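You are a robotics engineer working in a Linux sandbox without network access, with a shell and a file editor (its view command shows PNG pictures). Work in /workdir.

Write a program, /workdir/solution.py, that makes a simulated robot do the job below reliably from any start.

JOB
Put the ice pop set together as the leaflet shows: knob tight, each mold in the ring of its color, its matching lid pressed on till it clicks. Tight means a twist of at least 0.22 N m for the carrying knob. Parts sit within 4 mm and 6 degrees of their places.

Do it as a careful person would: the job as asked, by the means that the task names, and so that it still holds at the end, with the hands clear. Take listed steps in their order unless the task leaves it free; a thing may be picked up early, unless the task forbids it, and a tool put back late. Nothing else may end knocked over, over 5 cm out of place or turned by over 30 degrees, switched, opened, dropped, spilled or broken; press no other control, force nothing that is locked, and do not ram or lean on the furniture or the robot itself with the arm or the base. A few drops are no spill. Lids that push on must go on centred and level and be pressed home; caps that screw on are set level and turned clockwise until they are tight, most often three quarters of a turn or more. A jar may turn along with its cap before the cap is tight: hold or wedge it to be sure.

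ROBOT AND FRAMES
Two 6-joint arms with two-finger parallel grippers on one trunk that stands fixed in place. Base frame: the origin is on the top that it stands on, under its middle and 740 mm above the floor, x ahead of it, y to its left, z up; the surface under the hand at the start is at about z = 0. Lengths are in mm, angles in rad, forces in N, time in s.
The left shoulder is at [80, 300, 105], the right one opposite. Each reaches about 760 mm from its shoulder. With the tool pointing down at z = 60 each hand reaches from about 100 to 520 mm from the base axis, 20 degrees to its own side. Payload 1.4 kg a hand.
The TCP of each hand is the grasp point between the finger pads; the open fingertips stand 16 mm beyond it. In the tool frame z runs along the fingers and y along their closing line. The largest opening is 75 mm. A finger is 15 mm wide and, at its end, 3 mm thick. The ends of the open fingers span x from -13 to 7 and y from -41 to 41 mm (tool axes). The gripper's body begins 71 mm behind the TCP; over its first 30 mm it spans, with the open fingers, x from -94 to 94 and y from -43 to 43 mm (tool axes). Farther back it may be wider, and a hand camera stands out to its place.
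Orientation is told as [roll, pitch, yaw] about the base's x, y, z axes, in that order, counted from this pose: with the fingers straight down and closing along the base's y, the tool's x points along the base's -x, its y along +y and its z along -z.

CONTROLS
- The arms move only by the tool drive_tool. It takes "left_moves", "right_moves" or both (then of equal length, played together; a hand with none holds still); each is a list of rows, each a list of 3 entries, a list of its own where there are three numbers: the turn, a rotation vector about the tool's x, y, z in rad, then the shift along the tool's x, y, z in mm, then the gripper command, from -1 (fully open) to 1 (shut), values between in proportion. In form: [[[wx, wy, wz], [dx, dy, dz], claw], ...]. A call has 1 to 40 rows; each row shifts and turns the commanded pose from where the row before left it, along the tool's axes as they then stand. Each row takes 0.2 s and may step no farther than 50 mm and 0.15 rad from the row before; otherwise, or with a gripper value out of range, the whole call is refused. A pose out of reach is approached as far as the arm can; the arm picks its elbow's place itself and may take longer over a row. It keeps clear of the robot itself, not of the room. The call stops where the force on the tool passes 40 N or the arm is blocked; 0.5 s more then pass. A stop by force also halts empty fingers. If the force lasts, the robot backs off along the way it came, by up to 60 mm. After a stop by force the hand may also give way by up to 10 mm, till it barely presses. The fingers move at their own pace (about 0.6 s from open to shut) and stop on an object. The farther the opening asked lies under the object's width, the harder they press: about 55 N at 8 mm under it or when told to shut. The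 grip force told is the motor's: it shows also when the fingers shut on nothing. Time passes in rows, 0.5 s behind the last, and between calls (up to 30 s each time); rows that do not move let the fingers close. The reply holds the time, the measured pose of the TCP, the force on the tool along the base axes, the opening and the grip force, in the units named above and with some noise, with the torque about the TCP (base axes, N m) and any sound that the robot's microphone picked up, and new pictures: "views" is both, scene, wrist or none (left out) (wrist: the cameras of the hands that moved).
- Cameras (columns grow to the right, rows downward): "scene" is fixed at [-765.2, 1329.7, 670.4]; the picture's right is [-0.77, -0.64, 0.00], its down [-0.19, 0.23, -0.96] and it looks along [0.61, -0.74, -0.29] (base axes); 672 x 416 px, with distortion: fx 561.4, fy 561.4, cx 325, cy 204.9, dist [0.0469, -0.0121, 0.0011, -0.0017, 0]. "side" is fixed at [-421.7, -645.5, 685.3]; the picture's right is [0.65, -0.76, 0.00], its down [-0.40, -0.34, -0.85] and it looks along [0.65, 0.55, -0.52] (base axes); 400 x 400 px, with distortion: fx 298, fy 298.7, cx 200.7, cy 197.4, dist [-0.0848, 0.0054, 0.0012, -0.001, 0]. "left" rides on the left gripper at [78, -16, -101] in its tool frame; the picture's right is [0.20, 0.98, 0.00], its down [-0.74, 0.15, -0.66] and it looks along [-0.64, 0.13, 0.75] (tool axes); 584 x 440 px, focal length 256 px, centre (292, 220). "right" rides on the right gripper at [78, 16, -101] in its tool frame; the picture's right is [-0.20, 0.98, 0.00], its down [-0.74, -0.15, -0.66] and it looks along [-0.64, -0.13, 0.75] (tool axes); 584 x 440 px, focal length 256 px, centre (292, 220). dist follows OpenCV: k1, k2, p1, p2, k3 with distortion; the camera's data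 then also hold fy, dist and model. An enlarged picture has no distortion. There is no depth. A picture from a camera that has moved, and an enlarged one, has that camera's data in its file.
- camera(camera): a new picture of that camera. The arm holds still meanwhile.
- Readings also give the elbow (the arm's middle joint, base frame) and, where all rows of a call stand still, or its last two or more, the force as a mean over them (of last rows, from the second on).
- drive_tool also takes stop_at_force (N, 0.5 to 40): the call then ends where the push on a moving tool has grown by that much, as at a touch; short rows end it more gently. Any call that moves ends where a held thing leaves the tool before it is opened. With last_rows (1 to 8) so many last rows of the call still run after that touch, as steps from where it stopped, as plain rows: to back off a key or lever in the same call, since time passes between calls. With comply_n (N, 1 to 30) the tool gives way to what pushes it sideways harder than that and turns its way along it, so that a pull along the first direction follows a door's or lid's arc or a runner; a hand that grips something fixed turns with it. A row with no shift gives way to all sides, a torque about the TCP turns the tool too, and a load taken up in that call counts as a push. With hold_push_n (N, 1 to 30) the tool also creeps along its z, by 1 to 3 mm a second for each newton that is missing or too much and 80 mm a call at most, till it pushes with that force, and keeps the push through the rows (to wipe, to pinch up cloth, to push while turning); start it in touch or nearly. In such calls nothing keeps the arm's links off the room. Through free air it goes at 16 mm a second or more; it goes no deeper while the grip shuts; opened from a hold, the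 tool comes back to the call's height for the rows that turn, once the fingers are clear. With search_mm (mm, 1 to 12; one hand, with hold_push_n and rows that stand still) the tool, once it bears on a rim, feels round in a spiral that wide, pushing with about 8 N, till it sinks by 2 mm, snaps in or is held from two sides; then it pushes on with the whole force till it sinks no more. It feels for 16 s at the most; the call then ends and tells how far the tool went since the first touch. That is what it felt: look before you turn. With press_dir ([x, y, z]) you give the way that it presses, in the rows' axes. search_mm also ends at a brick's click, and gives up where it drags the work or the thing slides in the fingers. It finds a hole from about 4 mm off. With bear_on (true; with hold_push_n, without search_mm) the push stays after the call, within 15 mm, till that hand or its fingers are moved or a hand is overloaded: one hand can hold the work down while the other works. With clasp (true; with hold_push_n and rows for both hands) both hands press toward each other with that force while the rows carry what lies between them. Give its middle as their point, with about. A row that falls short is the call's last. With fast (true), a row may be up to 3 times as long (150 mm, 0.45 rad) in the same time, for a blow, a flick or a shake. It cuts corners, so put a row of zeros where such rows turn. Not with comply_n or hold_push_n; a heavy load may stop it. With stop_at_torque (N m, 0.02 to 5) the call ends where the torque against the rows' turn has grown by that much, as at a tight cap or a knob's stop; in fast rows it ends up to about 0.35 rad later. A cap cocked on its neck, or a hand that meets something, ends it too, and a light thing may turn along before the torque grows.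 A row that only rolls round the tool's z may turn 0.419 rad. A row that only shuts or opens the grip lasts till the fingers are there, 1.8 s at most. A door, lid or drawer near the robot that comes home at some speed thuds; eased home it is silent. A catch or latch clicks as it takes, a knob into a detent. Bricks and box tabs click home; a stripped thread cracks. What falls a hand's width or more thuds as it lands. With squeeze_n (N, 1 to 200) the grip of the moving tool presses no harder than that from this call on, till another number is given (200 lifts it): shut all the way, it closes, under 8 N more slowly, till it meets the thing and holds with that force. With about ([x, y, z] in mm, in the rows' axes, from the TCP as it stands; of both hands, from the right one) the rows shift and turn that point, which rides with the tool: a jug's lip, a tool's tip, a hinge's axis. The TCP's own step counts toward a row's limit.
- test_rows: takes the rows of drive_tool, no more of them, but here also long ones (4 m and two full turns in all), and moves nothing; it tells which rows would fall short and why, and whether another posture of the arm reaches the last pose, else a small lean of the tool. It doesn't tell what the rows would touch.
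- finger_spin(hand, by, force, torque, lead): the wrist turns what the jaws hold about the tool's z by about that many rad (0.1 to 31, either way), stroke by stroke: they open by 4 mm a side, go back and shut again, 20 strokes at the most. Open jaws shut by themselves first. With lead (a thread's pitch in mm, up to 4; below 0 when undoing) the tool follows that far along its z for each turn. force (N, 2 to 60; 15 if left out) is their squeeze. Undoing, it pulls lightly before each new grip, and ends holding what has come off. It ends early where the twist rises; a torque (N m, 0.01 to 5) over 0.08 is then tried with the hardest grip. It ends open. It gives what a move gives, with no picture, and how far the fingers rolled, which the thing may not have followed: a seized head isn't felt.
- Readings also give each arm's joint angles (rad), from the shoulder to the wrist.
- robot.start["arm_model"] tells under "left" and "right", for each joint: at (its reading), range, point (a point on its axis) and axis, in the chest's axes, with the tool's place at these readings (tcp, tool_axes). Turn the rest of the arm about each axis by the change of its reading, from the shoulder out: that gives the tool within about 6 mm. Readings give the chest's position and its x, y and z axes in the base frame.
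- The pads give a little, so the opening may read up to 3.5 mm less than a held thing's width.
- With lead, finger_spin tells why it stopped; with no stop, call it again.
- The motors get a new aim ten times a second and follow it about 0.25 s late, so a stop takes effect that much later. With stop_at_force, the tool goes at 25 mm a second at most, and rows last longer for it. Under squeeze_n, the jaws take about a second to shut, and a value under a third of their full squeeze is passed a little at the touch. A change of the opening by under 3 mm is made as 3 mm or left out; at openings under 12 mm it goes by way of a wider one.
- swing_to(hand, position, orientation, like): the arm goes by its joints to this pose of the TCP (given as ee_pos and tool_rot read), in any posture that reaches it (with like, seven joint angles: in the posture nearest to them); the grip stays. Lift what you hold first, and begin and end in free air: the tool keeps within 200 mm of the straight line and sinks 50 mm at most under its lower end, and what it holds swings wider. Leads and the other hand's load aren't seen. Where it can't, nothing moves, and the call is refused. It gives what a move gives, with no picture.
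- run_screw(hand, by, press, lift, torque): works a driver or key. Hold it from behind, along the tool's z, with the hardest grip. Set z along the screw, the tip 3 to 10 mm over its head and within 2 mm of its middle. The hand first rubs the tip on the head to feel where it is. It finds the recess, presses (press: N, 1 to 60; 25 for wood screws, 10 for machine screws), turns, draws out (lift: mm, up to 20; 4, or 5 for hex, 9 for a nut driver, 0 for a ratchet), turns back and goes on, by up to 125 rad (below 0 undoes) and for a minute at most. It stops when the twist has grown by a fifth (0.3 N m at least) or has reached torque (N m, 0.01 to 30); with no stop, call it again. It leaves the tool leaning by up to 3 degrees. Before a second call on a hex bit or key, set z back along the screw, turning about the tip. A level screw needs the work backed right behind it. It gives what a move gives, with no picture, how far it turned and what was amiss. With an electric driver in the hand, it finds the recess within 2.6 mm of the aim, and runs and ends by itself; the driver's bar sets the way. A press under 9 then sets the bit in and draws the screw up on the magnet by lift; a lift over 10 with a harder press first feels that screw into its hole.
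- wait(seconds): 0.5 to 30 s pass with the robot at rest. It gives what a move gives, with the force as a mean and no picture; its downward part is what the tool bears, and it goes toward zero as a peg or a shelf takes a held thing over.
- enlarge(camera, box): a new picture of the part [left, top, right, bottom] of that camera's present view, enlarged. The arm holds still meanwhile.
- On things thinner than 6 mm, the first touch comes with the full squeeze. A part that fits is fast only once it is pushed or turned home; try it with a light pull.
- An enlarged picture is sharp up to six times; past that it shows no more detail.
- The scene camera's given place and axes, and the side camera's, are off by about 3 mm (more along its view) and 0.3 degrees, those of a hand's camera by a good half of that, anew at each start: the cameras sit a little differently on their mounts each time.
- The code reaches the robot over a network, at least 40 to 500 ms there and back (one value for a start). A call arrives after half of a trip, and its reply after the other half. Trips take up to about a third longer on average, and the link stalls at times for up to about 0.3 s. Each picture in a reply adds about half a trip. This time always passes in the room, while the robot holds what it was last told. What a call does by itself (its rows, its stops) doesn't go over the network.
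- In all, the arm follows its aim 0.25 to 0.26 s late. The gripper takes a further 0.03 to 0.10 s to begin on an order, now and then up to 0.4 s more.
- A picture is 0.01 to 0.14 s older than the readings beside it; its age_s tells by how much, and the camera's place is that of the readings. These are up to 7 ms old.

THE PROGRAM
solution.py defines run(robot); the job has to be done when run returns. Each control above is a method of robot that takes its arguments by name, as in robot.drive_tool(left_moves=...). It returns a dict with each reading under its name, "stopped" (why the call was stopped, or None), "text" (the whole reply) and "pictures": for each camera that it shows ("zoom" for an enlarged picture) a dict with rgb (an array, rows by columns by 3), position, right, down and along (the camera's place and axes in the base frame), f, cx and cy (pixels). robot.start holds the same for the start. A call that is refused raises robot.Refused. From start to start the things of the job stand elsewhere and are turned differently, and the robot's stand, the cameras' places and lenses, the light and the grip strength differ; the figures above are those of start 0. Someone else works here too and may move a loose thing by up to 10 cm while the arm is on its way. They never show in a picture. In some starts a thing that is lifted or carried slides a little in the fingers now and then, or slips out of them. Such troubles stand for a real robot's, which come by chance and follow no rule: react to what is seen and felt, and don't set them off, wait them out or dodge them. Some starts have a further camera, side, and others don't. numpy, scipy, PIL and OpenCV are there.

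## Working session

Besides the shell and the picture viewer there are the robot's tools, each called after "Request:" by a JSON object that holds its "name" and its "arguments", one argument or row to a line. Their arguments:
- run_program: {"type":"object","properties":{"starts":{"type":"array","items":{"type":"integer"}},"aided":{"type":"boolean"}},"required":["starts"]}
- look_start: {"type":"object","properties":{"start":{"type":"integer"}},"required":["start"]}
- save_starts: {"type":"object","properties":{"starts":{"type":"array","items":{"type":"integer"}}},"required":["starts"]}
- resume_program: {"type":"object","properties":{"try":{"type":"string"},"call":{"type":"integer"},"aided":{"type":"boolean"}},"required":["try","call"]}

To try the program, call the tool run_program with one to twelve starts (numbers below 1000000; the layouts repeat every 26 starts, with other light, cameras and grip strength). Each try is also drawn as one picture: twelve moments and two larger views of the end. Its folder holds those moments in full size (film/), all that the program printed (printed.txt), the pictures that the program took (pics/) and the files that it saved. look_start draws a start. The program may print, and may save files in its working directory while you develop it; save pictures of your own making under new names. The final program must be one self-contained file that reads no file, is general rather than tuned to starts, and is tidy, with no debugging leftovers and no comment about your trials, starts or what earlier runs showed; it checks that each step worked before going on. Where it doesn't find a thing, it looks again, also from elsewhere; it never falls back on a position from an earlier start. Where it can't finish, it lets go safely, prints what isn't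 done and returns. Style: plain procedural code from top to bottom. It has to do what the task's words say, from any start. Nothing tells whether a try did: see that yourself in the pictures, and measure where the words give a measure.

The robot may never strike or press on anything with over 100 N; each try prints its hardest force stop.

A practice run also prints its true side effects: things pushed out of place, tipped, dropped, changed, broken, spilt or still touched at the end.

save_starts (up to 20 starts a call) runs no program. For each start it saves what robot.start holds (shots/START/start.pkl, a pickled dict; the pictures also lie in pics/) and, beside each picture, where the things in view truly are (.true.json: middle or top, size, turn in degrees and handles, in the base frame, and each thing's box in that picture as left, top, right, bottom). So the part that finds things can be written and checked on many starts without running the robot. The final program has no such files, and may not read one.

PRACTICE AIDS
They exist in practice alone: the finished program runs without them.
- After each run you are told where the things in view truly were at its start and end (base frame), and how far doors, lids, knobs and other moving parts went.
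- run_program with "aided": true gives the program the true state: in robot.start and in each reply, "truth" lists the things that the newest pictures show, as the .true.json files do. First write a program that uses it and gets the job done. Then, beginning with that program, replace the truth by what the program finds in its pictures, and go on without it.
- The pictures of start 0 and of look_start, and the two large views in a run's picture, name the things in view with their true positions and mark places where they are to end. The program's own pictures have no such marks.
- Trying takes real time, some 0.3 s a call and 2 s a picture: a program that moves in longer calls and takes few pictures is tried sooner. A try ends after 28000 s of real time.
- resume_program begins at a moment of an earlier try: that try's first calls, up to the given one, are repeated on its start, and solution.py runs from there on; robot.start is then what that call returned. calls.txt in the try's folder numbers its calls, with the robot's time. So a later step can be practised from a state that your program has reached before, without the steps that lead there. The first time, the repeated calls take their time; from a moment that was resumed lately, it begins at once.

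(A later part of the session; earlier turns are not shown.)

```bash
cd /workdir && sed -n 860,1280p solution.py
```

```text
        return uv.min(0) - 15, uv.max(0) + 15, depth.max()
    low, high, _ = bounds(hull_points(name, pose))
    boxes = {other: bounds(hull_points(other)) for other in known(name)}
    return [other for other, (a, b, depth) in boxes.items()
            if depth > 20 and (a < high).all() and (b > low).all()]


def fit_outline(view, name, start, spread):
    """Fit a thing's outline to the picture, from a pose with this covariance.

    Gives the pose, how well it fits, and what the picture says about it (weight, pull).
    """
    others, pose = overlapping(view, name, start), start
    prior = np.zeros((7, 7))
    prior[:6, :6] = inverse(spread + FIT_FLOOR)
    scale = view['f'] / np.linalg.norm(start[:3, 3] - view['pose'][:3, 3])
    prior[6, 6] = (0.25 + 0.1 * scale) ** -2  # all edges may seem a little too far out or in
    first = float(np.clip(2 * scale * np.sqrt(np.trace(spread[:3, :3])), 5, 7 + view['f'] / 45))
    for reach in np.round([first, 0.7 * first, 0.45 * first + 1, 3, 2, 2]):
        points, normals, paints, shown = outline(view, name, pose, others)
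        if len(points) < 10:
            return dict(pose=pose, good=0.0, shown=0.0, count=0, odd=0.0)
        uv, depth = project(view, points)
        miss, found = seek_edges(view, uv, normals, paints, reach)
        slant = -((uv - view['centre']) * normals).sum(1)
        push = np.c_[normals * view['f'], slant] / depth[:, None] @ view['pose'][:3, :3].T
        J = np.c_[push, np.cross(points - pose[:3, 3], push), np.ones(len(push))]
        come, step = np.r_[gap(start, pose), 0], np.zeros(7)
        for width in np.maximum(reach * np.array([0.7, 0.4, 0.25, 0.2]), 0.6):
            w = found / (1 + ((miss - J @ step) / width) ** 2) ** 2 * min(1, 60 / len(J)) / width ** 2
            weight, pull = J.T @ (J * w[:, None]), J.T @ (w * miss)
            step = np.linalg.solve(weight + prior, pull - prior @ come)
        pose = nudge(pose, step[:6])
    fits = found & (np.abs(miss - J @ step) < 0.7 + 0.15 * scale)
    pull = pull + weight @ come
    bias = weight[:6, 6] / (weight[6, 6] + prior[6, 6])
    moved = gap(start, pose)
    faint = paints >= WHITE  # shadows and pale grounds swallow black and white edges
    good = np.where(faint, 0.3, 1) @ fits / np.where(faint, 0.3 * 0.75, 1).sum()
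    return dict(pose=pose, good=good, shown=shown, count=fits.sum(), odd=moved @ prior[:6, :6] @ moved,
                weight=weight[:6, :6] - np.outer(bias, weight[6, :6]), pull=pull[:6] - bias * pull[6])


# ---------------------------------------------------------------- finding things

TABLE_TOP = (-40, -850), (740, 850)  # the most that it may span
CELL = 5.0
ON_TABLE = np.array([12, 12, 0.5, 0.008, 0.008, 0.25])
LEANING = np.array([12, 12, 1.5, 0.08, 0.08, 0.25])
NEAR_PLACE = np.array([4, 4, 4, 0.08, 0.08, 0.1])
ANYHOW = np.array([14, 14, 14, 0.2, 0.2, 0.25])


def paint_map(view, paint):
    """Likeness to a paint all over the picture; white and black count by contrast."""
    if paint not in view.setdefault('maps', {}):
        like, free = likeness(view['image'], np.array(paint)), view['free'].astype(np.float32)
        if paint in (WHITE, BLACK):
            like = like - cv2.blur(like * free, (121, 121)) / (cv2.blur(free, (121, 121)) + 1e-3)
            like = np.clip(like, -1, 1) * (cv2.cvtColor(view['image'], cv2.COLOR_RGB2HSV)[..., 1] < 0.5)
        view['maps'][paint] = cv2.GaussianBlur((like * free).astype(np.float32), (0, 0), 1.2)
    return view['maps'][paint]


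def search(view, name, rests, low, high):
    """Resting poses between two corners of the table that look like the thing, the best first."""
    thing, layers = things[name], {}
    probes = probes_of(thing['kind'], thing['paint'])
    for part in on_stand()[1:] if name == 'stand' else ():
        if things[part]['paint'] < WOOD:
            seat = inverse(thing['pose']) @ things[part]['pose']
            probes += [(apply(seat, points), paint, weight / 4)
                       for points, paint, weight in probes_of(things[part]['kind'], things[part]['paint'])]
    pad = int(max(np.linalg.norm(points, axis=1).max() for points, _, _ in probes) / CELL) + 2
    size = ((np.array(high) - low) / CELL).astype(int) + 1
    twins = [hull_points(other) for other in known(name) if things[other]['paint'] == thing['paint'] < WOOD]
    unexplained = silhouette(view, twins, 2) == 0
    cells = np.array(grid(*(low[k] + CELL * np.arange(-pad, size[k] + pad) for k in (0, 1)))).T

    def layer(paint, level):
        if (paint, level) not in layers:
            uv = project(view, np.c_[cells, np.full(len(cells), 6.0 * level)])[0].astype(np.float32)
            layers[paint, level] = cv2.remap(paint_map(view, paint) * unexplained,
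                                             uv.reshape(*(size + 2 * pad), 2), None, cv2.INTER_LINEAR)
        return layers[paint, level]

    found = []
    for height, tilt, yaws in rests:
        scores = np.zeros((len(yaws), *size), np.float32)
        for score, yaw in zip(scores, yaws):
            for points, paint, weight in probes:
                steps = apply(rest_pose(height, tilt, yaw), points) / (CELL, CELL, 6) + (pad, pad, 0)
                share = np.float32(weight / len(points))
                for i, j, level in np.round(steps).astype(int).tolist():
                    score += share * layer(paint, level)[i:i + size[0], j:j + size[1]]
        for _ in range(5):
            k, i, j = np.unravel_index(scores.argmax(), scores.shape)
            spot = shift(low[0] + CELL * i, low[1] + CELL * j, 0)
            found.append((scores[k, i, j], spot @ rest_pose(height, tilt, yaws[k])))
            if abs(tilt - 90) < 10:  # it may as well lie the other way round
                end = turn('z', np.radians(yaws[k])) @ shift(DRUMS[thing['kind']][-1][2], 0, 0)
                found.append((scores[k, i, j], spot @ end @ rest_pose(height, tilt, 180)))
            scores[:, max(i - 5, 0):i + 6, max(j - 5, 0):j + 6] = 0
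    found.sort(key=lambda pair: -pair[0])
    return [pose for score, pose in found[:14] if score > max(0.35, 0.6 * found[0][0])]


def convincing(fit, least=0.7, shown=0.55):
    return fit['good'] >= least and fit['shown'] >= shown and fit['count'] >= 16 and fit['odd'] < 40


def spread_in(view, name, pose, own=None):
    """Covariance of a thing's pose relative to the camera; own is its spread if it is new."""
    H = sensitivity(view, pose[:3, 3], name if own is None else None)
    return H @ world['spread'] @ H.T + (0 if own is None else np.diag(own ** 2))


def best_guess(view, name, guesses):
    """The best fit from guesses (pose, spread, share that must be in sight), or None."""
    fits = []
    for pose, spread, shown in guesses:
        fit = fit_outline(view, name, pose, spread_in(view, name, pose, spread))
        if convincing(fit, 0.7, shown):
            fits.append(dict(fit, start=pose, spread=spread))
    return max(fits, key=lambda fit: fit['good'], default=None)


def seek(view, name, low=TABLE_TOP[0], high=TABLE_TOP[1]):
    """The best fit of a thing in a part of the table, or None. A part gone astray may lie in any way."""
    thing, kind, guesses = things[name], things[name]['kind'], []
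    astray = kind in GRIPS and (thing['handled'] or thing['last'] is not None)
    for pose in search(view, name, RESTS[kind], low, high):
        leans = kind == 'leaflet' or (kind == 'lid' and pose[2, 2] > 0.9)
        guesses.append((pose, ANYHOW if astray else LEANING if leans else ON_TABLE, 0.55))
    if thing['handled']:
        guesses.append((goal_of(name) @ shift(0, 0, 3), NEAR_PLACE, 0.3))
    fit = best_guess(view, name, guesses)
    if astray and not fit:
        poses = search(view, name, odd_rests(kind), low, high)
        fit = best_guess(view, name, [(pose, ANYHOW, 0.4) for pose in poses])
    return fit


def discover(view, name, low=TABLE_TOP[0], high=TABLE_TOP[1]):
    """Look for a thing in a part of the table, and take it to be where it is found. True if it is."""
    if name == 'stand' and things[name]['pose'] is not None:
        return find_stand_again(view, low, high)
    fit = seek(view, name, low, high)
    if fit:
        assume(name, fit['start'], fit['spread'])
        learn(view, name, fit)
    return fit is not None


def tie_to_table(name):
    """If a part lies nearly as it would on the bare table, take into the filter that it does."""
    pose = things[name]['pose']
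    for height, tilt, _ in RESTS[things[name]['kind']]:
        rest = shift(pose[0, 3], pose[1, 3], 0) @ rest_pose(height, tilt, np.degrees(azimuth(pose[:3, 2])))
        near = abs(pose[2, 3] - height) < 6 and angle_between(pose[:3, 2], rest[:3, 2]) < 0.08
        if near and height != IN_HOLDER:
            tie(name, rest, (np.inf, np.inf, *ON_TABLE[2:5]))


def confirm(view, name, least=0.65, shown=0.3):
    """Refine a known thing's pose. True if it is there, False if not, None if it can't be told."""
    pose = things[name]['pose']
    fit = fit_outline(view, name, pose, spread_in(view, name, pose))
    if convincing(fit, least, shown):
        learn(view, name, fit)
        return True
    return False if fit['shown'] > 0.6 and (fit['good'] < 0.5 or fit['odd'] >= 40) else None


def confirm_stand(view, sideways=1.5, twist=0.02):
    """Refine the stand with the parts on it, which may have slid together. Gives the names of those seen."""
    loosen(on_stand(), sideways, twist)
    seen = [name for name in on_stand() if confirm(view, name, shown=0.15)]
    return seen + ['stand'] if set(seen) - {'knob'} else []


def find_stand_again(view, low, high):
    """Look for the stand, with all that is on it, in a part of the table. True if it is found."""
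    before = things['stand']['pose']
    guesses, counts = [before] + search(view, 'stand', RESTS['stand'], low, high), []
    colored = [name for name in on_stand() if things[name]['paint'] not in (WHITE, BLACK)]
    for guess in guesses:
        move_stand(guess)
        poses = {name: things[name]['pose'] for name in colored}
        fits = [fit_outline(view, name, pose, spread_in(view, name, pose, ON_TABLE / 2))
                for name, pose in poses.items()]
        counts.append(sum(fit['count'] for fit in fits if convincing(fit, 0.7, 0.15)))
    found = max(counts) > 60
    move_stand(guesses[np.argmax(counts)] if found else before)
    return found and bool(confirm_stand(view, 8, 0.12))
# ---------------------------------------------------------------- room to move

AMPLE = 25.0  # more clearance than this makes no difference
FOOT_BOX = np.array([(-38, -107, -105), (38, 107, -45)], float)  # from an arm's first joint
POLE = [((0, 0, 0), (0, 0, 35), 52), ((0, 0, 70), (-125, 0, 570), 30)]


def gripper_balls(hand, opening):
    """Balls (x, y, z, r) that fill the gripper, in tool axes; an array of openings gives a set for each."""
    fingers = []
    for z in (14.5, 9, 2, -6, -15, -25, -36, -48, -60):
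        x0, x1, thick = (np.interp(-z, -FINGER[:, 0], FINGER[:, k]) for k in (1, 2, 3))
        count = int((x1 - x0 - thick) / max(7, 0.7 * thick)) + 2
        fingers += [(x, side * thick / 2, z, thick / 2) for side in (1, -1)
                    for x in np.linspace(x0 + thick / 2, x1 - thick / 2, count)]
    body = [(x, y, -81, 19) for x in (-80, -57, -34, -11) for y in (-28, 0, 28)]
    body += [(-44, 0, z, 33) for z in (-110, -140, -170)]
    camera = apply(arms[hand]['mount'], [(0, 0, -14)])[0]
    stalk = np.linspace(camera, (-15, 0, camera[2]), 6)
    balls = np.vstack([fingers, body, np.c_[stalk, (22, 9, 9, 9, 9, 9)]])
    spread = np.zeros(balls.shape)
    spread[:len(fingers), 1] = np.sign(balls[:len(fingers), 1]) / 2
    return balls + np.multiply.outer(opening, spread)


def part_balls(kind):
    """Balls that fill a part, in its own axes."""
    balls = []
    for r, z0, z1 in DRUMS[kind]:
        size = min(r, (z1 - z0) / 2)
        for z in np.linspace(z0 + size, z1 - size, int((z1 - z0 - size) / max(size, 8)) + 1):
            for ring in np.arange(r - size, -1, -22):
                balls += [(*point, size) for point in circle(ring, z, int(ring / 2.2) + 1)]
    return np.array(balls)


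def arm_balls(frames, balls):
    """Middles and radii of the hand's balls, and of seven more that fill forearm and wrist."""
    elbow, wrist = frames[:, 2, None, :3, 3], frames[:, 3, None, :3, 3]
    points = [apply(frames[:, 6], balls[..., :3]), elbow + np.linspace(0, 1, 6)[:, None] * (wrist - elbow),
              apply(frames[:, 4], [(50, 0, 0)])]
    return np.concatenate(points, 1), np.r_[balls[0, :, 3], np.full(7, 42.0)]


def robot_rods(hand):
    """Rods (end, end, radius) that fill the camera pole and the other arm, which is parked."""
    other = HANDS[1 - HANDS.index(hand)]
    frames = true_frames(other, PARKED)
    joints, camera = frames[:, :3, 3], camera_pose(other, PARKED)[:3, 3]
    palm, tips = apply(frames[6], [(-44, 0, -81), (0, 0, 0)])
    return POLE + [(joints[1], joints[2], 48), (joints[2], joints[3], 45), (joints[4], palm, 50),
                   (palm, tips, 30), (palm, camera, 25)]


def distance_to_box(box, points):
    beyond = np.maximum(box[0] - points, points - box[1])
    return np.linalg.norm(np.maximum(beyond, 0), axis=-1) + np.minimum(beyond.max(-1), 0)


def distance_to_rod(start, end, radius, points):
    along, offset = np.subtract(end, start), points - start
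    share = np.clip((offset * along).sum(-1) / (along ** 2).sum(-1), 0, 1)
    return np.linalg.norm(offset - share[..., None] * along, axis=-1) - radius


def distance_to_robot(hand, points):
    """Distance from points to the arms' feet, the pole and the other arm."""
    return np.min([distance_to_box(FOOT_BOX, points - arm['foot'][:3, 3]) for arm in arms.values()]
                  + [distance_to_rod(*rod, points) for rod in robot_rods(hand)], axis=0)


def distance_to(kind, points):
    """Distance from a thing to points given in its own axes; negative inside."""
    if kind in BOXES:
        return distance_to_box(BOXES[kind], points)
    radial, z, distances = np.hypot(points[..., 0], points[..., 1]), points[..., 2], []
    for r, z0, z1 in DRUMS[kind]:
        out, over = radial - r, np.maximum(z0 - z, z - z1)
        inside = np.minimum(np.maximum(out, over), 0)
        distances.append(np.hypot(np.maximum(out, 0), np.maximum(over, 0)) + inside)
    return np.min(distances, axis=0)


def room_round(points, sizes, names):
    """Distance from each ball to the nearest of the named things, up to AMPLE."""
    room = np.full(points.shape[:-1], AMPLE)
    sizes = np.broadcast_to(sizes, room.shape)
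    for name in names:
        span = hull_points(name)
        middle, half = (span.max(0) + span.min(0)) / 2, np.ptp(span, axis=0) / 2 + AMPLE
        near = np.abs(points[..., 1] - middle[1]) < half[1] + sizes
        near[near] = (np.abs(points[near] - middle) < half + sizes[near, None]).all(-1)
        local = apply(inverse(things[name]['pose']), points[near])
        room[near] = np.minimum(room[near], distance_to(things[name]['kind'], local) - sizes[near])
    return room


def room_to_robot(hand, q, balls):
    """For each posture, a safe share of the arm's distance from the robot, which goes by its readings."""
    frames = arms[hand]['foot'] @ chain(q)
    coarse = (balls[0, :, 3] > 8) | (np.arange(balls.shape[1]) % 4 == 0)
    points, sizes = arm_balls(frames, balls[:, coarse])
    room = distance_to_robot(hand, points)
    shoulder, elbow, wrist = (frames[:, k, None, :3, 3] for k in (1, 2, 3))
    for rod in ((shoulder, elbow, 50), (elbow, 0.4 * elbow + 0.6 * wrist, 42)):
        room[:, :-7] = np.minimum(room[:, :-7], distance_to_rod(*rod, points[:, :-7]))
    return 0.55 * (room - sizes).min(1) - 0.5


def clearance(hand, q, opening, ignore=(), load=None):
    """For each posture, the least distance to things, robot and walls, and the height over the table.

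    A load is the name of a part and its pose in the tool's axes.
    """
    balls = gripper_balls(hand, np.broadcast_to(opening, len(q)))
    if load:
        part = part_balls(things[load[0]]['kind'])
        part[:, :3] = apply(load[1], part[:, :3])
        balls = np.concatenate([balls, np.tile(part, (len(q), 1, 1))], 1)
    points, sizes = arm_balls(true_frames(hand, q), balls)
    x, y, z = np.moveaxis(points, -1, 0)
    low, high = world['bounds']
    room = np.min([room_round(points, sizes, known(*ignore)),
                   y - low[1] - sizes, high[1] - y - sizes, high[0] - x - sizes], axis=(0, 2))
    return np.minimum(room, room_to_robot(hand, q, balls)), (z - sizes).min(1)


# ---------------------------------------------------------------- ways through the air

CRUISE = 115.0  # over any loose thing, seen or not


def posture(yaw, lean, pitch, roll=0.0):
    """Joint angles with the hand held high, pitched outward by the given angle."""
    return np.array([yaw, lean, np.pi - 1.48 - pitch - lean, 1.48, 0.0, roll])


def load_of(hand):
    name = arms[hand]['holds']
    return (name, things[name]['held']) if name else None


def find_way(hand, goal, opening):
    """Postures that lead clear of everything from the present one to the goal."""
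    start, load = arms[hand]['q'], load_of(hand)
    ends = np.array([start, goal])

    def measure(q):
        return clearance(hand, q, opening, load[:1] if load else (), load)

    end_room, end_height = measure(ends)
    end_points = true_tool(hand, ends)[:, :3, 3]

    def length(a, b):
        return np.sqrt((((a - b) * (400, 400, 350, 220, 200, 130)) ** 2).sum(-1))

    def free(a, b, margin, cruise):
        q = np.linspace(a, b, int(length(a, b) / 14) + 3)
        room, height = measure(q)
        away = true_tool(hand, q)[:, None, :3, 3] - end_points
        need = np.minimum((end_room + margin / 90 * np.linalg.norm(away, axis=-1)).min(1) - 3, margin)
        floor = np.minimum((end_height + np.linalg.norm(away[..., :2], axis=-1)).min(1) - 8, cruise)
        return (room >= need).all() and (height >= floor).all()

    def raised(q, count, scatter):
        """The posture itself, then others above and nearer than it."""
        step = (-1, 0, 0) + random.uniform((0, -0.7, -0.7), (0.5, 1.0, 0.7), (count, 3))
        more = np.c_[q[0] + random.normal(0, 0.06, count), q[1:4] + random.uniform(0.1, 0.6, (count, 1)) * step,
                     q[4:] * random.uniform(0, 1.5, (count, 1)).clip(0, 1)]
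        more = np.clip(more + random.normal(0, scatter, more.shape), LOWER + 0.05, UPPER - 0.05)
        return np.vstack([q, more, posture(q[0], -0.2, 0.5), posture(q[0], -0.5, 0.5)])

    if free(start, goal, 18, CRUISE):
        return [goal]
    random = np.random.default_rng(int(1e6 * np.abs(start).sum()))
    for margin, cruise, count, scatter in ((18, CRUISE, 14, 0), (10, CRUISE, 25, 0), (8, 80, 80, 0.3),
                                           (4, 40, 150, 0.3)):
        outs = [q for q in raised(start, count, scatter) if free(start, q, margin, cruise)]
        ins = [q for q in raised(goal, count, scatter) if free(q, goal, margin, cruise)]
        ways = [[a, b] for a in outs for b in ins]
        ways.sort(key=lambda way: length(start, way[0]) + length(*way) + length(way[1], goal))
        for a, b in ways[:15] + ways[15::max(1, len(ways) // 25)]:
            if free(a, b, margin, cruise):
                return [q for q in (a, b) if length(q, start) > 1 and length(q, goal) > 1] + [goal]
    raise Trouble(f'the {hand} arm finds no clear way')


# ---------------------------------------------------------------- grips and routes

# Ways to grip each kind across its axis: the width, the height on the axis, the height that the
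# fingertips must keep above, and how far the pads stop short of the axis.
# The first puts a part in its place, the others only move it on the table.
GRIPS = {'carrier': [(36, 0, 7.5, 0)],
         'knob': [(27.4, 47, 0, 0), (27.4, 38, 0, 4)],
         'mold': [(39, 78, 0, 0), (38, 72, 0, 4), (35, 48, 0, 4), (32, 20, 0, 4)],
         'lid': [(15.5, 79, 63.5, 0), (15.5, 79, 63.5, 3.5), (47.6, 58.6, 0, 3), (7.4, 36, 0, 3)]}
SQUEEZE = {'carrier': 30, 'knob': 30, 'mold': 14, 'lid': 30}  # N
PAD = np.array([-3.0, 0.0, 6.5])  # the point between the pads that a part's axis passes through
PLAY, AMPLE_PLAY = 20.0, 36.0  # how much wider than a part the fingers open: round it, and over it
HOVER = 66.0
HOVERS = (30.0, 48.0, HOVER)
SIDES = turn('z', np.radians(np.arange(0, 360, 15)))
NEVER = 1e3


class Blocked(Trouble):
    """There is no room for a hand at a spot."""

    def __init__(self, text, pose):
        super().__init__(text)
        self.spot = pose[:3, 3]


def grips_of(kind):
    """Tool poses in a part's axes that hold it, their widths, how awkward they are, and which can fit it."""
    leans, choices = np.radians(np.arange(-150, 151, 7.5)), []
    tips = 9.5 * np.cos(leans) + np.maximum(10 * np.sin(leans), -5 * np.sin(leans))
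    for rank, (width, height, floor, short) in enumerate(GRIPS[kind]):
        choices += [(shift(0, 0, max(height, floor + tip)) @ turn('y', -lean) @ shift(0, 0, short), width,
                     0.3 * abs(lean - 0.3) + min(rank, 1), rank == 0 and abs(lean) < 1)
                    for lean, tip in zip(leans, tips)]
    if kind == 'knob':  # from end to end
        choices += [(shift(0, 0, 30) @ turn('x', side * np.pi / 2) @ shift(0, 0, 6), 60, 2, False)
                    for side in (1, -1)]
    grips, widths, awkward, fitting = map(np.array, zip(*choices))
    grips = grips @ DOWN @ shift(-PAD)
```

```bash
cd /workdir && sed -n 1280,1680p solution.py
```

```text
    grips = grips @ DOWN @ shift(-PAD)
    clear = own_room('left', kind, grips, widths + 6) > 1.5
    return grips[clear], widths[clear], awkward[clear], fitting[clear]


def own_room(hand, kind, tools, openings):
    """Distance between a part and the gripper, for tool poses in the part's axes."""
    balls = gripper_balls(hand, openings)
    return (distance_to(kind, apply(tools, balls[..., :3])) - balls[..., 3]).min(-1)


def station_costs(hand, name, places, grips, widths, hovers=HOVERS, spare=0.02, room=1.2):
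    """How awkward it is to take or leave a part at places with grips, coming from straight above.

    Also gives the best of the heights to come from. Postures that have given trouble cost more.
    """
    thing, shape = things[name], np.broadcast_shapes(places.shape, grips.shape)
    places, tools = (np.broadcast_to(T, shape).reshape(-1, 4, 4) for T in (places, places @ grips))
    widths = np.broadcast_to(widths, shape[:-2]).ravel()
    index = np.flatnonzero((tools[:, 2, 2] < -0.2) & (np.abs(tools[:, 2, 1]) < 0.55))
    cost, spares, rooms = 2 * tools[:, 2, 1] ** 2, np.ones(len(tools)), np.full(len(tools), AMPLE)
    costs = np.full((len(hovers), len(tools)), NEVER)
    for lift in np.unique(np.minimum([0, 12, 30, *hovers], hovers[-1])):
        raised = shift(0, 0, lift) @ tools[index]
        q = joints_for(hand, raised)
        spares[index] = np.minimum(spares[index], slack(q))
        index, raised, q = (a[spares[index] > spare] for a in (index, raised, q))
        if not len(index):
            break
        openings = np.minimum(widths[index] + (AMPLE_PLAY if lift in hovers else PLAY), WIDE)
        around, height = clearance(hand, q, openings, [name])
        rooms[index] = np.min([rooms[index], around, 3 * height], axis=0)
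        if lift:
            own = own_room(hand, thing['kind'], inverse(places[index]) @ raised, openings)
            rooms[index] = np.minimum(rooms[index], own * (2 if lift in hovers else 10))
        else:
            cost[index] += 0.15 * (q[:, 4] ** 2 + 0.5 * q[:, 5] ** 2) + 0.4 * np.maximum(q[:, 1] - 0.5, 0)
        index, q = (a[rooms[index] > room] for a in (index, q))
        if lift in hovers:
            failed = [bad for who, bad in thing['failed'] if who == hand]
            costs[hovers.index(lift), index] = (
                cost[index] + 0.025 * (hovers[-1] - lift)
                + np.interp(rooms[index], (0, 3, 8, 15, AMPLE), (4.5, 1.4, 0.6, 0.15, 0))
                + np.interp(spares[index], (0, 0.06, 0.18), (3, 0.7, 0))
                + sum(1.5 * np.exp(-((q - bad) ** 2).sum(1) / 0.15) for bad in failed))
    return costs.min(0).reshape(shape[:-2]), np.take(hovers, costs.argmin(0)).reshape(shape[:-2])


def spare_places(name, away=None):
    """Resting poses on free spots of the table where a part can be set down and taken anew."""
    kind = things[name]['kind']
    size = 90 if kind == 'carrier' else 45
    low, high = world['bounds']
    lines = np.arange(100 + size, 520, 20), np.arange(low[1] + 130, high[1] - 130, 20)
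    spots = np.column_stack(grid(*lines, [12]))
    room = np.min([distance_to(things[other]['kind'], apply(inverse(things[other]['pose']), spots))
                   for other in known(name)] + [distance_to_robot('left', spots)], axis=0)
    worth = np.where(room > size + 10, np.minimum(room - size, 70) - 0.1 * np.abs(spots[:, 1]), -np.inf)
    if away is not None:
        worth[np.linalg.norm((spots - away)[:, :2], axis=1) < 200] = -np.inf
    rests = [np.eye(4)] if kind != 'lid' else []
    for height, tilt, _ in RESTS[kind]:
        if 0 < tilt < 100:
            lying = shift(-0.5 * DRUMS[kind][-1][2], 0, 0) @ rest_pose(height, tilt, 0)
            rests += list(SIDES[::2] @ lying)
    places = []
    while worth.max() > -np.inf and len(places) < 10 * len(rests):
        spot = spots[worth.argmax()]
        places += [shift(spot[0], spot[1], 0) @ rest for rest in rests]
        worth[np.linalg.norm(spots - spot, axis=1) < 75] = -np.inf
    return np.array(places).reshape(-1, 4, 4)


def plan_route(name, away=None):
    """The best first leg of a part's way to its place, or away from a spot.

    Gives the hand, its grip, the width gripped, and where to leave the part (None: in its place).
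    """
    kind, pose = things[name]['kind'], things[name]['pose']
    leans, widths, awkward, fitting = grips_of(kind)
    grips = (SIDES[2::4] if kind == 'carrier' else SIDES) @ leans[:, None]  # the hub has six flats

    def costs_at(place, wanted, hovers=HOVERS):
        """By hand, lean and side."""
        costs = np.full((2, *grips.shape[:2]), NEVER)
        for hand, cost, some in zip(HANDS, costs, np.broadcast_to(wanted, costs.shape[:2])):
            cost[some] = station_costs(hand, name, place, grips[some], widths[some, None], hovers)[0]
        return costs

    take = costs_at(pose, True) + awkward[:, None]
    if take.min() > 4 + things[name]['troubles'] / 2:
        raise Blocked(f'no hand can well take the {name}', pose)
    leave = np.full(take.shape[:2], NEVER)
    if away is None:
        leave = costs_at(goal_of(name), fitting, STAGES[kind][:1]).min(-1)
        if leave.min() >= NEVER:
            raise Blocked(f'no hand can put the {name} in its place', goal_of(name))
    total, via = take + leave[..., None], None
    places = spare_places(name, away) if total.min() > 2.2 else []
    if len(places):
        wanted = (take.min(-1) < take.min() + 3) | (leave < leave.min() + 2) & (leave < NEVER)
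        rest = np.array([costs_at(place, wanted).min(-1) + (abs(place[2, 2]) < 0.2) for place in places])
        onward = np.minimum((rest + awkward + leave).min((1, 2)), 12)
        drop = rest + onward[:, None, None] + 1.5
        detour = take + drop.min(0)[..., None]
        if detour.min() < total.min():
            total, via = detour, places[drop.argmin(0)]
    if total.min() >= NEVER:
        raise Blocked(f'no hand can move the {name} on', pose)
    k, lean, side = np.unravel_index(total.argmin(), total.shape)
    return HANDS[k], grips[lean, side], widths[lean], None if via is None else via[k, lean]


def plan_shove(name):
    """How to push a part toward more room with shut fingers: the hand, its pose at the part, the stroke."""
    pose, kind, hull = things[name]['pose'], things[name]['kind'], hull_points(name)
    low, high = world['bounds']
    yaws, pitches, backs = grid(np.radians(np.arange(0, 360, 30)), (0.15, 0.5, 0.9), np.arange(20, 120, 8))
    fingers = turn('z', yaws) @ turn('y', pitches) @ DOWN @ shift(0, 0, -16)
    best = (NEVER, None, None, None)
    for stroke in circle(80, 0, 16):
        swept = hull + np.linspace(0, stroke, 5)[:, None]
        rooms = [distance_to(things[other]['kind'], apply(inverse(things[other]['pose']), swept))
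                 for other in known(name)]
        rooms += [distance_to_robot('left', swept), *np.moveaxis(swept[..., :2] - low, -1, 0),
                  *np.moveaxis(high - swept[..., :2], -1, 0)]
        rooms = np.min(rooms, axis=(0, 2))
        if rooms.min() < min(rooms[0], 4) - 1:
            continue
        starts = hull.mean(0) * (1, 1, 0) - np.outer(backs, unit(stroke))
        grips = inverse(pose) @ shift(starts + np.outer(5 + 8 * np.sin(pitches), UP)) @ fingers
        near = own_room('left', kind, grips, 0)
        grips = grips[(near > 5) & (near < 14)]
        for hand in HANDS:
            costs = station_costs(hand, name, shift(np.linspace(0, stroke, 3))[:, None] @ pose, grips, -PLAY)[0]
            costs = costs.mean(0) + costs.max(0) - min(rooms[-1], 70) / 12
            if costs.min(initial=NEVER) < min(best[0], NEVER / 2):
                best = costs.min(), hand, grips[costs.argmin()], stroke
    if best[1] is None:
        raise Blocked(f'no hand can push the {name}', pose)
    return best[1:]
# ---------------------------------------------------------------- looking round

# Postures (yaw, lean, pitch, roll) of the left arm for looking; the right arm's are their mirror images.
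FIRST_LOOKS = [(0, -0.25, 0.13, 1.3), (0, 0.05, 0.38, 0.6), (0, -0.25, 0.13, 0), (-0.45, 0.05, 0.38, 0),
               (-0.75, -0.25, 0.13, 0), (-1.35, -0.25, 0.13, 0)]


def look_posture(hand, yaw, lean, pitch, roll):
    side = 1 if hand == 'left' else -1
    return posture(side * yaw, lean, pitch, side * roll)


def travel(hand, goal, opening=0.0):
    """Go through the air to a posture, with the other arm out of the way; an empty hand opens as told."""
    arm, other = arms[hand], HANDS[1 - HANDS.index(hand)]
    if np.abs(arms[other]['q'] - PARKED).max() > 0.1 and goal is not PARKED:
        travel(other, PARKED)
    world['aim'] = hand, goal
    if arm['adrift']:
        resync(hand)
    widest = arm['opening'] if arm['holds'] else max(opening, arm['opening'])
    way = find_way(hand, goal, widest)
    if not arm['holds'] and opening > arm['opening']:
        ask_opening(hand, opening)
    follow(hand, path_through(hand, way))
    if not arm['holds'] and opening < widest - 3:
        set_grip(hand, opening)


def study(view, names):
    """Check the named things in a view and look for those that are missing."""
    forget_remainder(view['hand'], view['q'])
    view['pose'] = camera_pose(view['hand'], view['q'])
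    for name in [name for name in names if things[name]['votes']]:
        there = bool(confirm_stand(view)) if name == 'stand' and on_stand()[1:] else confirm(view, name)
        things[name]['votes'] += {True: 1, False: -1, None: 0}[there]
        if not things[name]['votes']:
            lose(name)
    for name in [name for name in names if not things[name]['votes']]:
        things[name]['votes'] = int(discover(view, name))


def take_stock(views):
    """Find the big things in the views that show them best, then the rest."""
    for name in ('stand', 'holder'):
        fits = [seek(view, name) for view in views]
        for k in np.argsort([-fit['good'] * fit['shown'] if fit else 0 for fit in fits]):
            study(views[k], [name])
    for view in views:
        study(view, [name for name in things if name != 'holder'])
    doubtful = [name for name, thing in things.items() if thing['votes'] < 2 and name != 'holder']
    for name in doubtful:  # what only one view shows is sought anew, in the other order
        things[name].update(pose=None, last=None, votes=0)
    for view in views[::-1]:
        study(view, doubtful)


def find_table(views):
    """Walls may stand at the table's edges: long lines, beyond all things, where the tint changes."""
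    lines = np.arange(-100, 1000, 5.0), np.arange(-1100, 1100, 5.0)
    points, tints = np.column_stack(grid(*lines, [0])), []
    for view in views:
        uv, depth = project(view, points)
        tint = np.log((view['image'][..., 0] + 8) / (view['image'][..., 2] + 8))
        tint = cv2.remap(cv2.blur(tint, (3, 3)), uv.reshape(len(lines[0]), -1, 2).astype(np.float32), None, 1)
        tints.append(np.where(in_sight(view, uv, depth).reshape(tint.shape), tint, np.nan))
    spanned = np.vstack([hull_points(name)[:, :2] for name in known()] + [world['bounds'] * 0.9])
    for axis, way in ((0, 1), (1, 1), (1, -1)):
        across = np.moveaxis(tints, axis + 1, 0)
        change = np.clip(across[4:] - across[:-4], -0.15, 0.15)
        strength = np.abs(np.nansum(change, (1, 2))) / (np.isfinite(change).sum((1, 2)) + 100)
        out, last = way * lines[axis][2:-2], (way * spanned[:, axis]).max()
        strength[(out < last) | (out > last + 450)] = 0
        edges = out[strength > max(0.7 * strength.max(), 0.02)]
        world['bounds'][int(way > 0), axis] = way * (edges.min() + 5 if len(edges) else last + 55)


def widen_table(name):
    """A part that lies beyond a supposed edge shows that the table goes on there."""
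    span, (low, high) = hull_points(name)[:, :2], world['bounds']
    world['bounds'] = np.array([np.where(span.min(0) < low - 10, span.min(0) - 55, low),
                                np.where(span.max(0) > high + 10, span.max(0) + 55, high)])


def survey():
    """Raise the arms and look the table over; both arms keep within their own width of its middle."""
    for hand, arm in arms.items():
        slide(hand, shift(0, 0, 20) @ true_tool(hand))
        follow(hand, path_through(hand, [posture(arm['q'][0], 0.05, 0.5), PARKED]))
        resync(hand)
    views = []
    for hand in HANDS:
        ask_opening(hand, 0)
        for look in FIRST_LOOKS:
            follow(hand, path_through(hand, [look_posture(hand, *look)]))
            views.append(photograph(hand))
        follow(hand, path_through(hand, [PARKED]))
    take_stock(views)
    find_table(views)
    for name in things:
        look_for(name, views)


def coverage(view, spots):
    """How well a view shows each of these spots, from 0 to 1."""
    rays = view['pose'][:3, 3] - spots
    seen = np.all([in_sight(view, *project(view, spots + aside)) for aside in circle(30, 0, 4)], 0)
    steep, near = 2.5 * unit(rays)[:, 2] - 0.9, 2.5 - np.linalg.norm(rays, axis=1) / 250
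    return seen * np.clip(steep, 0, 1) * np.clip(near, 0, 1)


def viewpoints():
    """What either camera would see from each of many clear postures."""
    yaws, reaches, rolls = grid(np.arange(-2.1, 2.2, 0.35), range(3), (-1.3, -0.6, 0, 0.6, 1.3))
    leans = ((-0.45, 0.05), (-0.15, 0.2), (0.2, 0.5))
    postures = np.array([posture(yaw, *leans[k], roll) for yaw, k, roll in zip(yaws, reaches, rolls)])
    views = []
    for hand in HANDS:
        room, height = clearance(hand, postures, 0)
        lens = world['robot'].start['pictures'][hand]
        views += [view_from(hand, q, 0, lens) for q in postures[(room > 18) & (height > CRUISE)]]
    return views


def look_for(name, earlier=()):
    """Look from one side after another, first where the thing was last, till two pictures show it."""
    thing, (low, high) = things[name], world['bounds']
    if thing['votes'] >= 2:
        return
    lines = np.arange(low[0], high[0] - 60, 25), np.arange(low[1] + 30, high[1] - 20, 25)
    spots, looks = np.column_stack(grid(*lines, [30])), viewpoints()
    shows = np.array([coverage(view, spots) for view in looks])
    unseen, tried = np.ones(len(spots)), 0
    for view in earlier:
        unseen *= 1 - 0.9 * coverage(view, spots)
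    for _ in range(18):
        last, weight = thing['pose'][:3, 3] if thing['votes'] else thing['last'], unseen
        if last is not None:
            away = np.linalg.norm((spots - last)[:, :2], axis=1)
            weight = np.exp(-away / 30) if thing['votes'] else unseen * (1 + 100 * (away < 130))
        best = (shows @ weight).argmax()
        unseen = unseen * (1 - 0.9 * shows[best])
        shows[best] = 0
        travel(looks[best]['hand'], looks[best]['q'])
        tried = tried + 1 if thing['votes'] else 0
        study(photograph(looks[best]['hand']), [name])
        if thing['votes'] >= 2:
            return
        if thing['votes'] and tried >= 3:
            lose(name)
    thing['sought'] = True


def measure_held(hand, view, loose=0.15):
    """See how a part lies in the fingers: as before, or else slid or swung. True if it is seen there."""
    name, tool = arms[hand]['holds'], true_tool(hand)
    thing, axes = things[name], tool[:3, :3]

    def fit_from(size, slid, swung):
        start = tool @ shift(PAD) @ turn('y', swung) @ shift(-PAD) @ thing['held'] @ shift(0, 0, slid)
        play = np.c_[np.r_[axes, np.zeros((3, 3))], twists(axes.T, tool[:3, 3], start[:3, 3])]
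        play = play * (4, 2, 4, 0.04, 0.12, 0.04) * size
        return fit_outline(view, name, start, play @ play.T)

    best = fit_from(loose, 0, 0)
    seen = best['good'] >= 0.5 and best['count'] >= 10 and best['odd'] < 40
    swings = [(0, way * angle) for angle in np.arange(0.25, 1.6, 0.25) for way in (1, -1)]
    for slid, swung in [(0, 0), (-9, 0), (9, 0), (-18, 0)] + swings:
        if seen and best['good'] > (0.6 if swung else 0.82):
            break
        fit = fit_from(1, slid, swung)
        least = max(0.6, best['good'] + (0.2 if swung else 0.08))
        if convincing(fit, least, 0.2) and fit['count'] > best['count'] + 3:
            best, seen = fit, True
    if seen:
        thing['held'] = inverse(tool) @ best['pose']
        carry_along(hand)
    return seen


def glance(hand):
    """Take a picture and bring the things near the hand up to date. Gives the names of those seen."""
    view, held = photograph(hand), arms[hand]['holds']
    seen = [held] if held and measure_held(hand, view) else []
    seen += confirm_stand(view)
    for name in known(held, 'leaflet', *on_stand()):
        middle = hull_points(name).mean(0)
        there = confirm(view, name) if np.linalg.norm(middle - view['pose'][:3, 3]) < 350 else None
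        if there:
            things[name]['votes'] += 1
            seen.append(name)
        elif there is False:
            doubt(name)
            discover(view, name, middle[:2] - 130, middle[:2] + 130)
    carry_along(hand)
    return seen


# ---------------------------------------------------------------- taking and leaving parts

def tool_for(name, place, lift=0.0):
    """The tool's pose that has the held part this high over a place."""
    return shift(0, 0, lift) @ place @ inverse(things[name]['held'])


def gripping(hand):
    width = arms[hand]['width']
    return max(width - 7, 2) < arms[hand]['opening'] < width + 4


def doubt(name):
    """Have a thing looked at again before anything more is done with it."""
    things[name]['votes'] = min(things[name]['votes'], 1)


def easiest(hand, name, places, grip, width, hovers=HOVERS):
    """The number of the place that a grip gets to most easily, and the height to come from."""
    costs, lifts = station_costs(hand, name, places.reshape(-1, 4, 4), grip, width, hovers, spare=0, room=0.5)
    if costs.min(initial=NEVER) >= NEVER:
        raise Trouble(f'the {hand} hand has no room for the {name} there')
    return costs.argmin(), lifts[costs.argmin()]


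def rise(hand, lift=HOVER):
    """Go straight up, or down with what the hand holds, as far as there is reach and room."""
    poses = shift(0, 0, np.linspace(0, lift, int(abs(lift) / 4) + 2)) @ true_tool(hand)
    q, load = joints_for(hand, poses), load_of(hand) if lift < 0 else None
    room = np.min(clearance(hand, q, arms[hand]['opening'], [world['part']], load), axis=0)
    within = np.cumprod(((slack(q) > 0) & (room > min(room[0], 0) - 2))[1:]).sum()
    if within:
        slide(hand, poses[within], 70 if lift > 0 else 30)


def reach_round(hand, name, grip, width, hovers=HOVERS):
    """Look at a part from over it and go straight down round it with open fingers."""
    thing = things[name]
    lift = easiest(hand, name, thing['pose'], grip, width, hovers)[1]
    travel(hand, joints_for(hand, shift(0, 0, lift) @ thing['pose'] @ grip), min(width + AMPLE_PLAY, WIDE))
    if not thing['placed']:
        loosen([name], 2, 0.04)
    if not {name, 'stand' if thing['placed'] else name} & set(glance(hand)):
        doubt('stand' if thing['placed'] else name)
        raise Trouble(f'the {name} is not where it was')
    easiest(hand, name, thing['pose'], grip, width, (lift - 5,))
    target, arms[hand]['width'] = thing['pose'] @ grip, width
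    if lift < HOVER:
        slide(hand, shift(0, 0, lift - 2) @ target, 15)
    ask_opening(hand, width + PLAY)
    slide(hand, shift(0, 0, lift - 5) @ target, 15)
    slide(hand, shift(0, 0, 3) @ target, 50)
    settle(hand, target, 1.5, 3)


def pick_up(hand, name, grip, width):
    """Take a part and lift it. True if it is then seen in the fingers."""
    thing = things[name]
    reach_round(hand, name, grip, width)
    set_grip(hand, 0, squeeze_n=SQUEEZE[thing['kind']])
    thing.update(handled=True, placed=False, clicked=False)
    if not gripping(hand):
```

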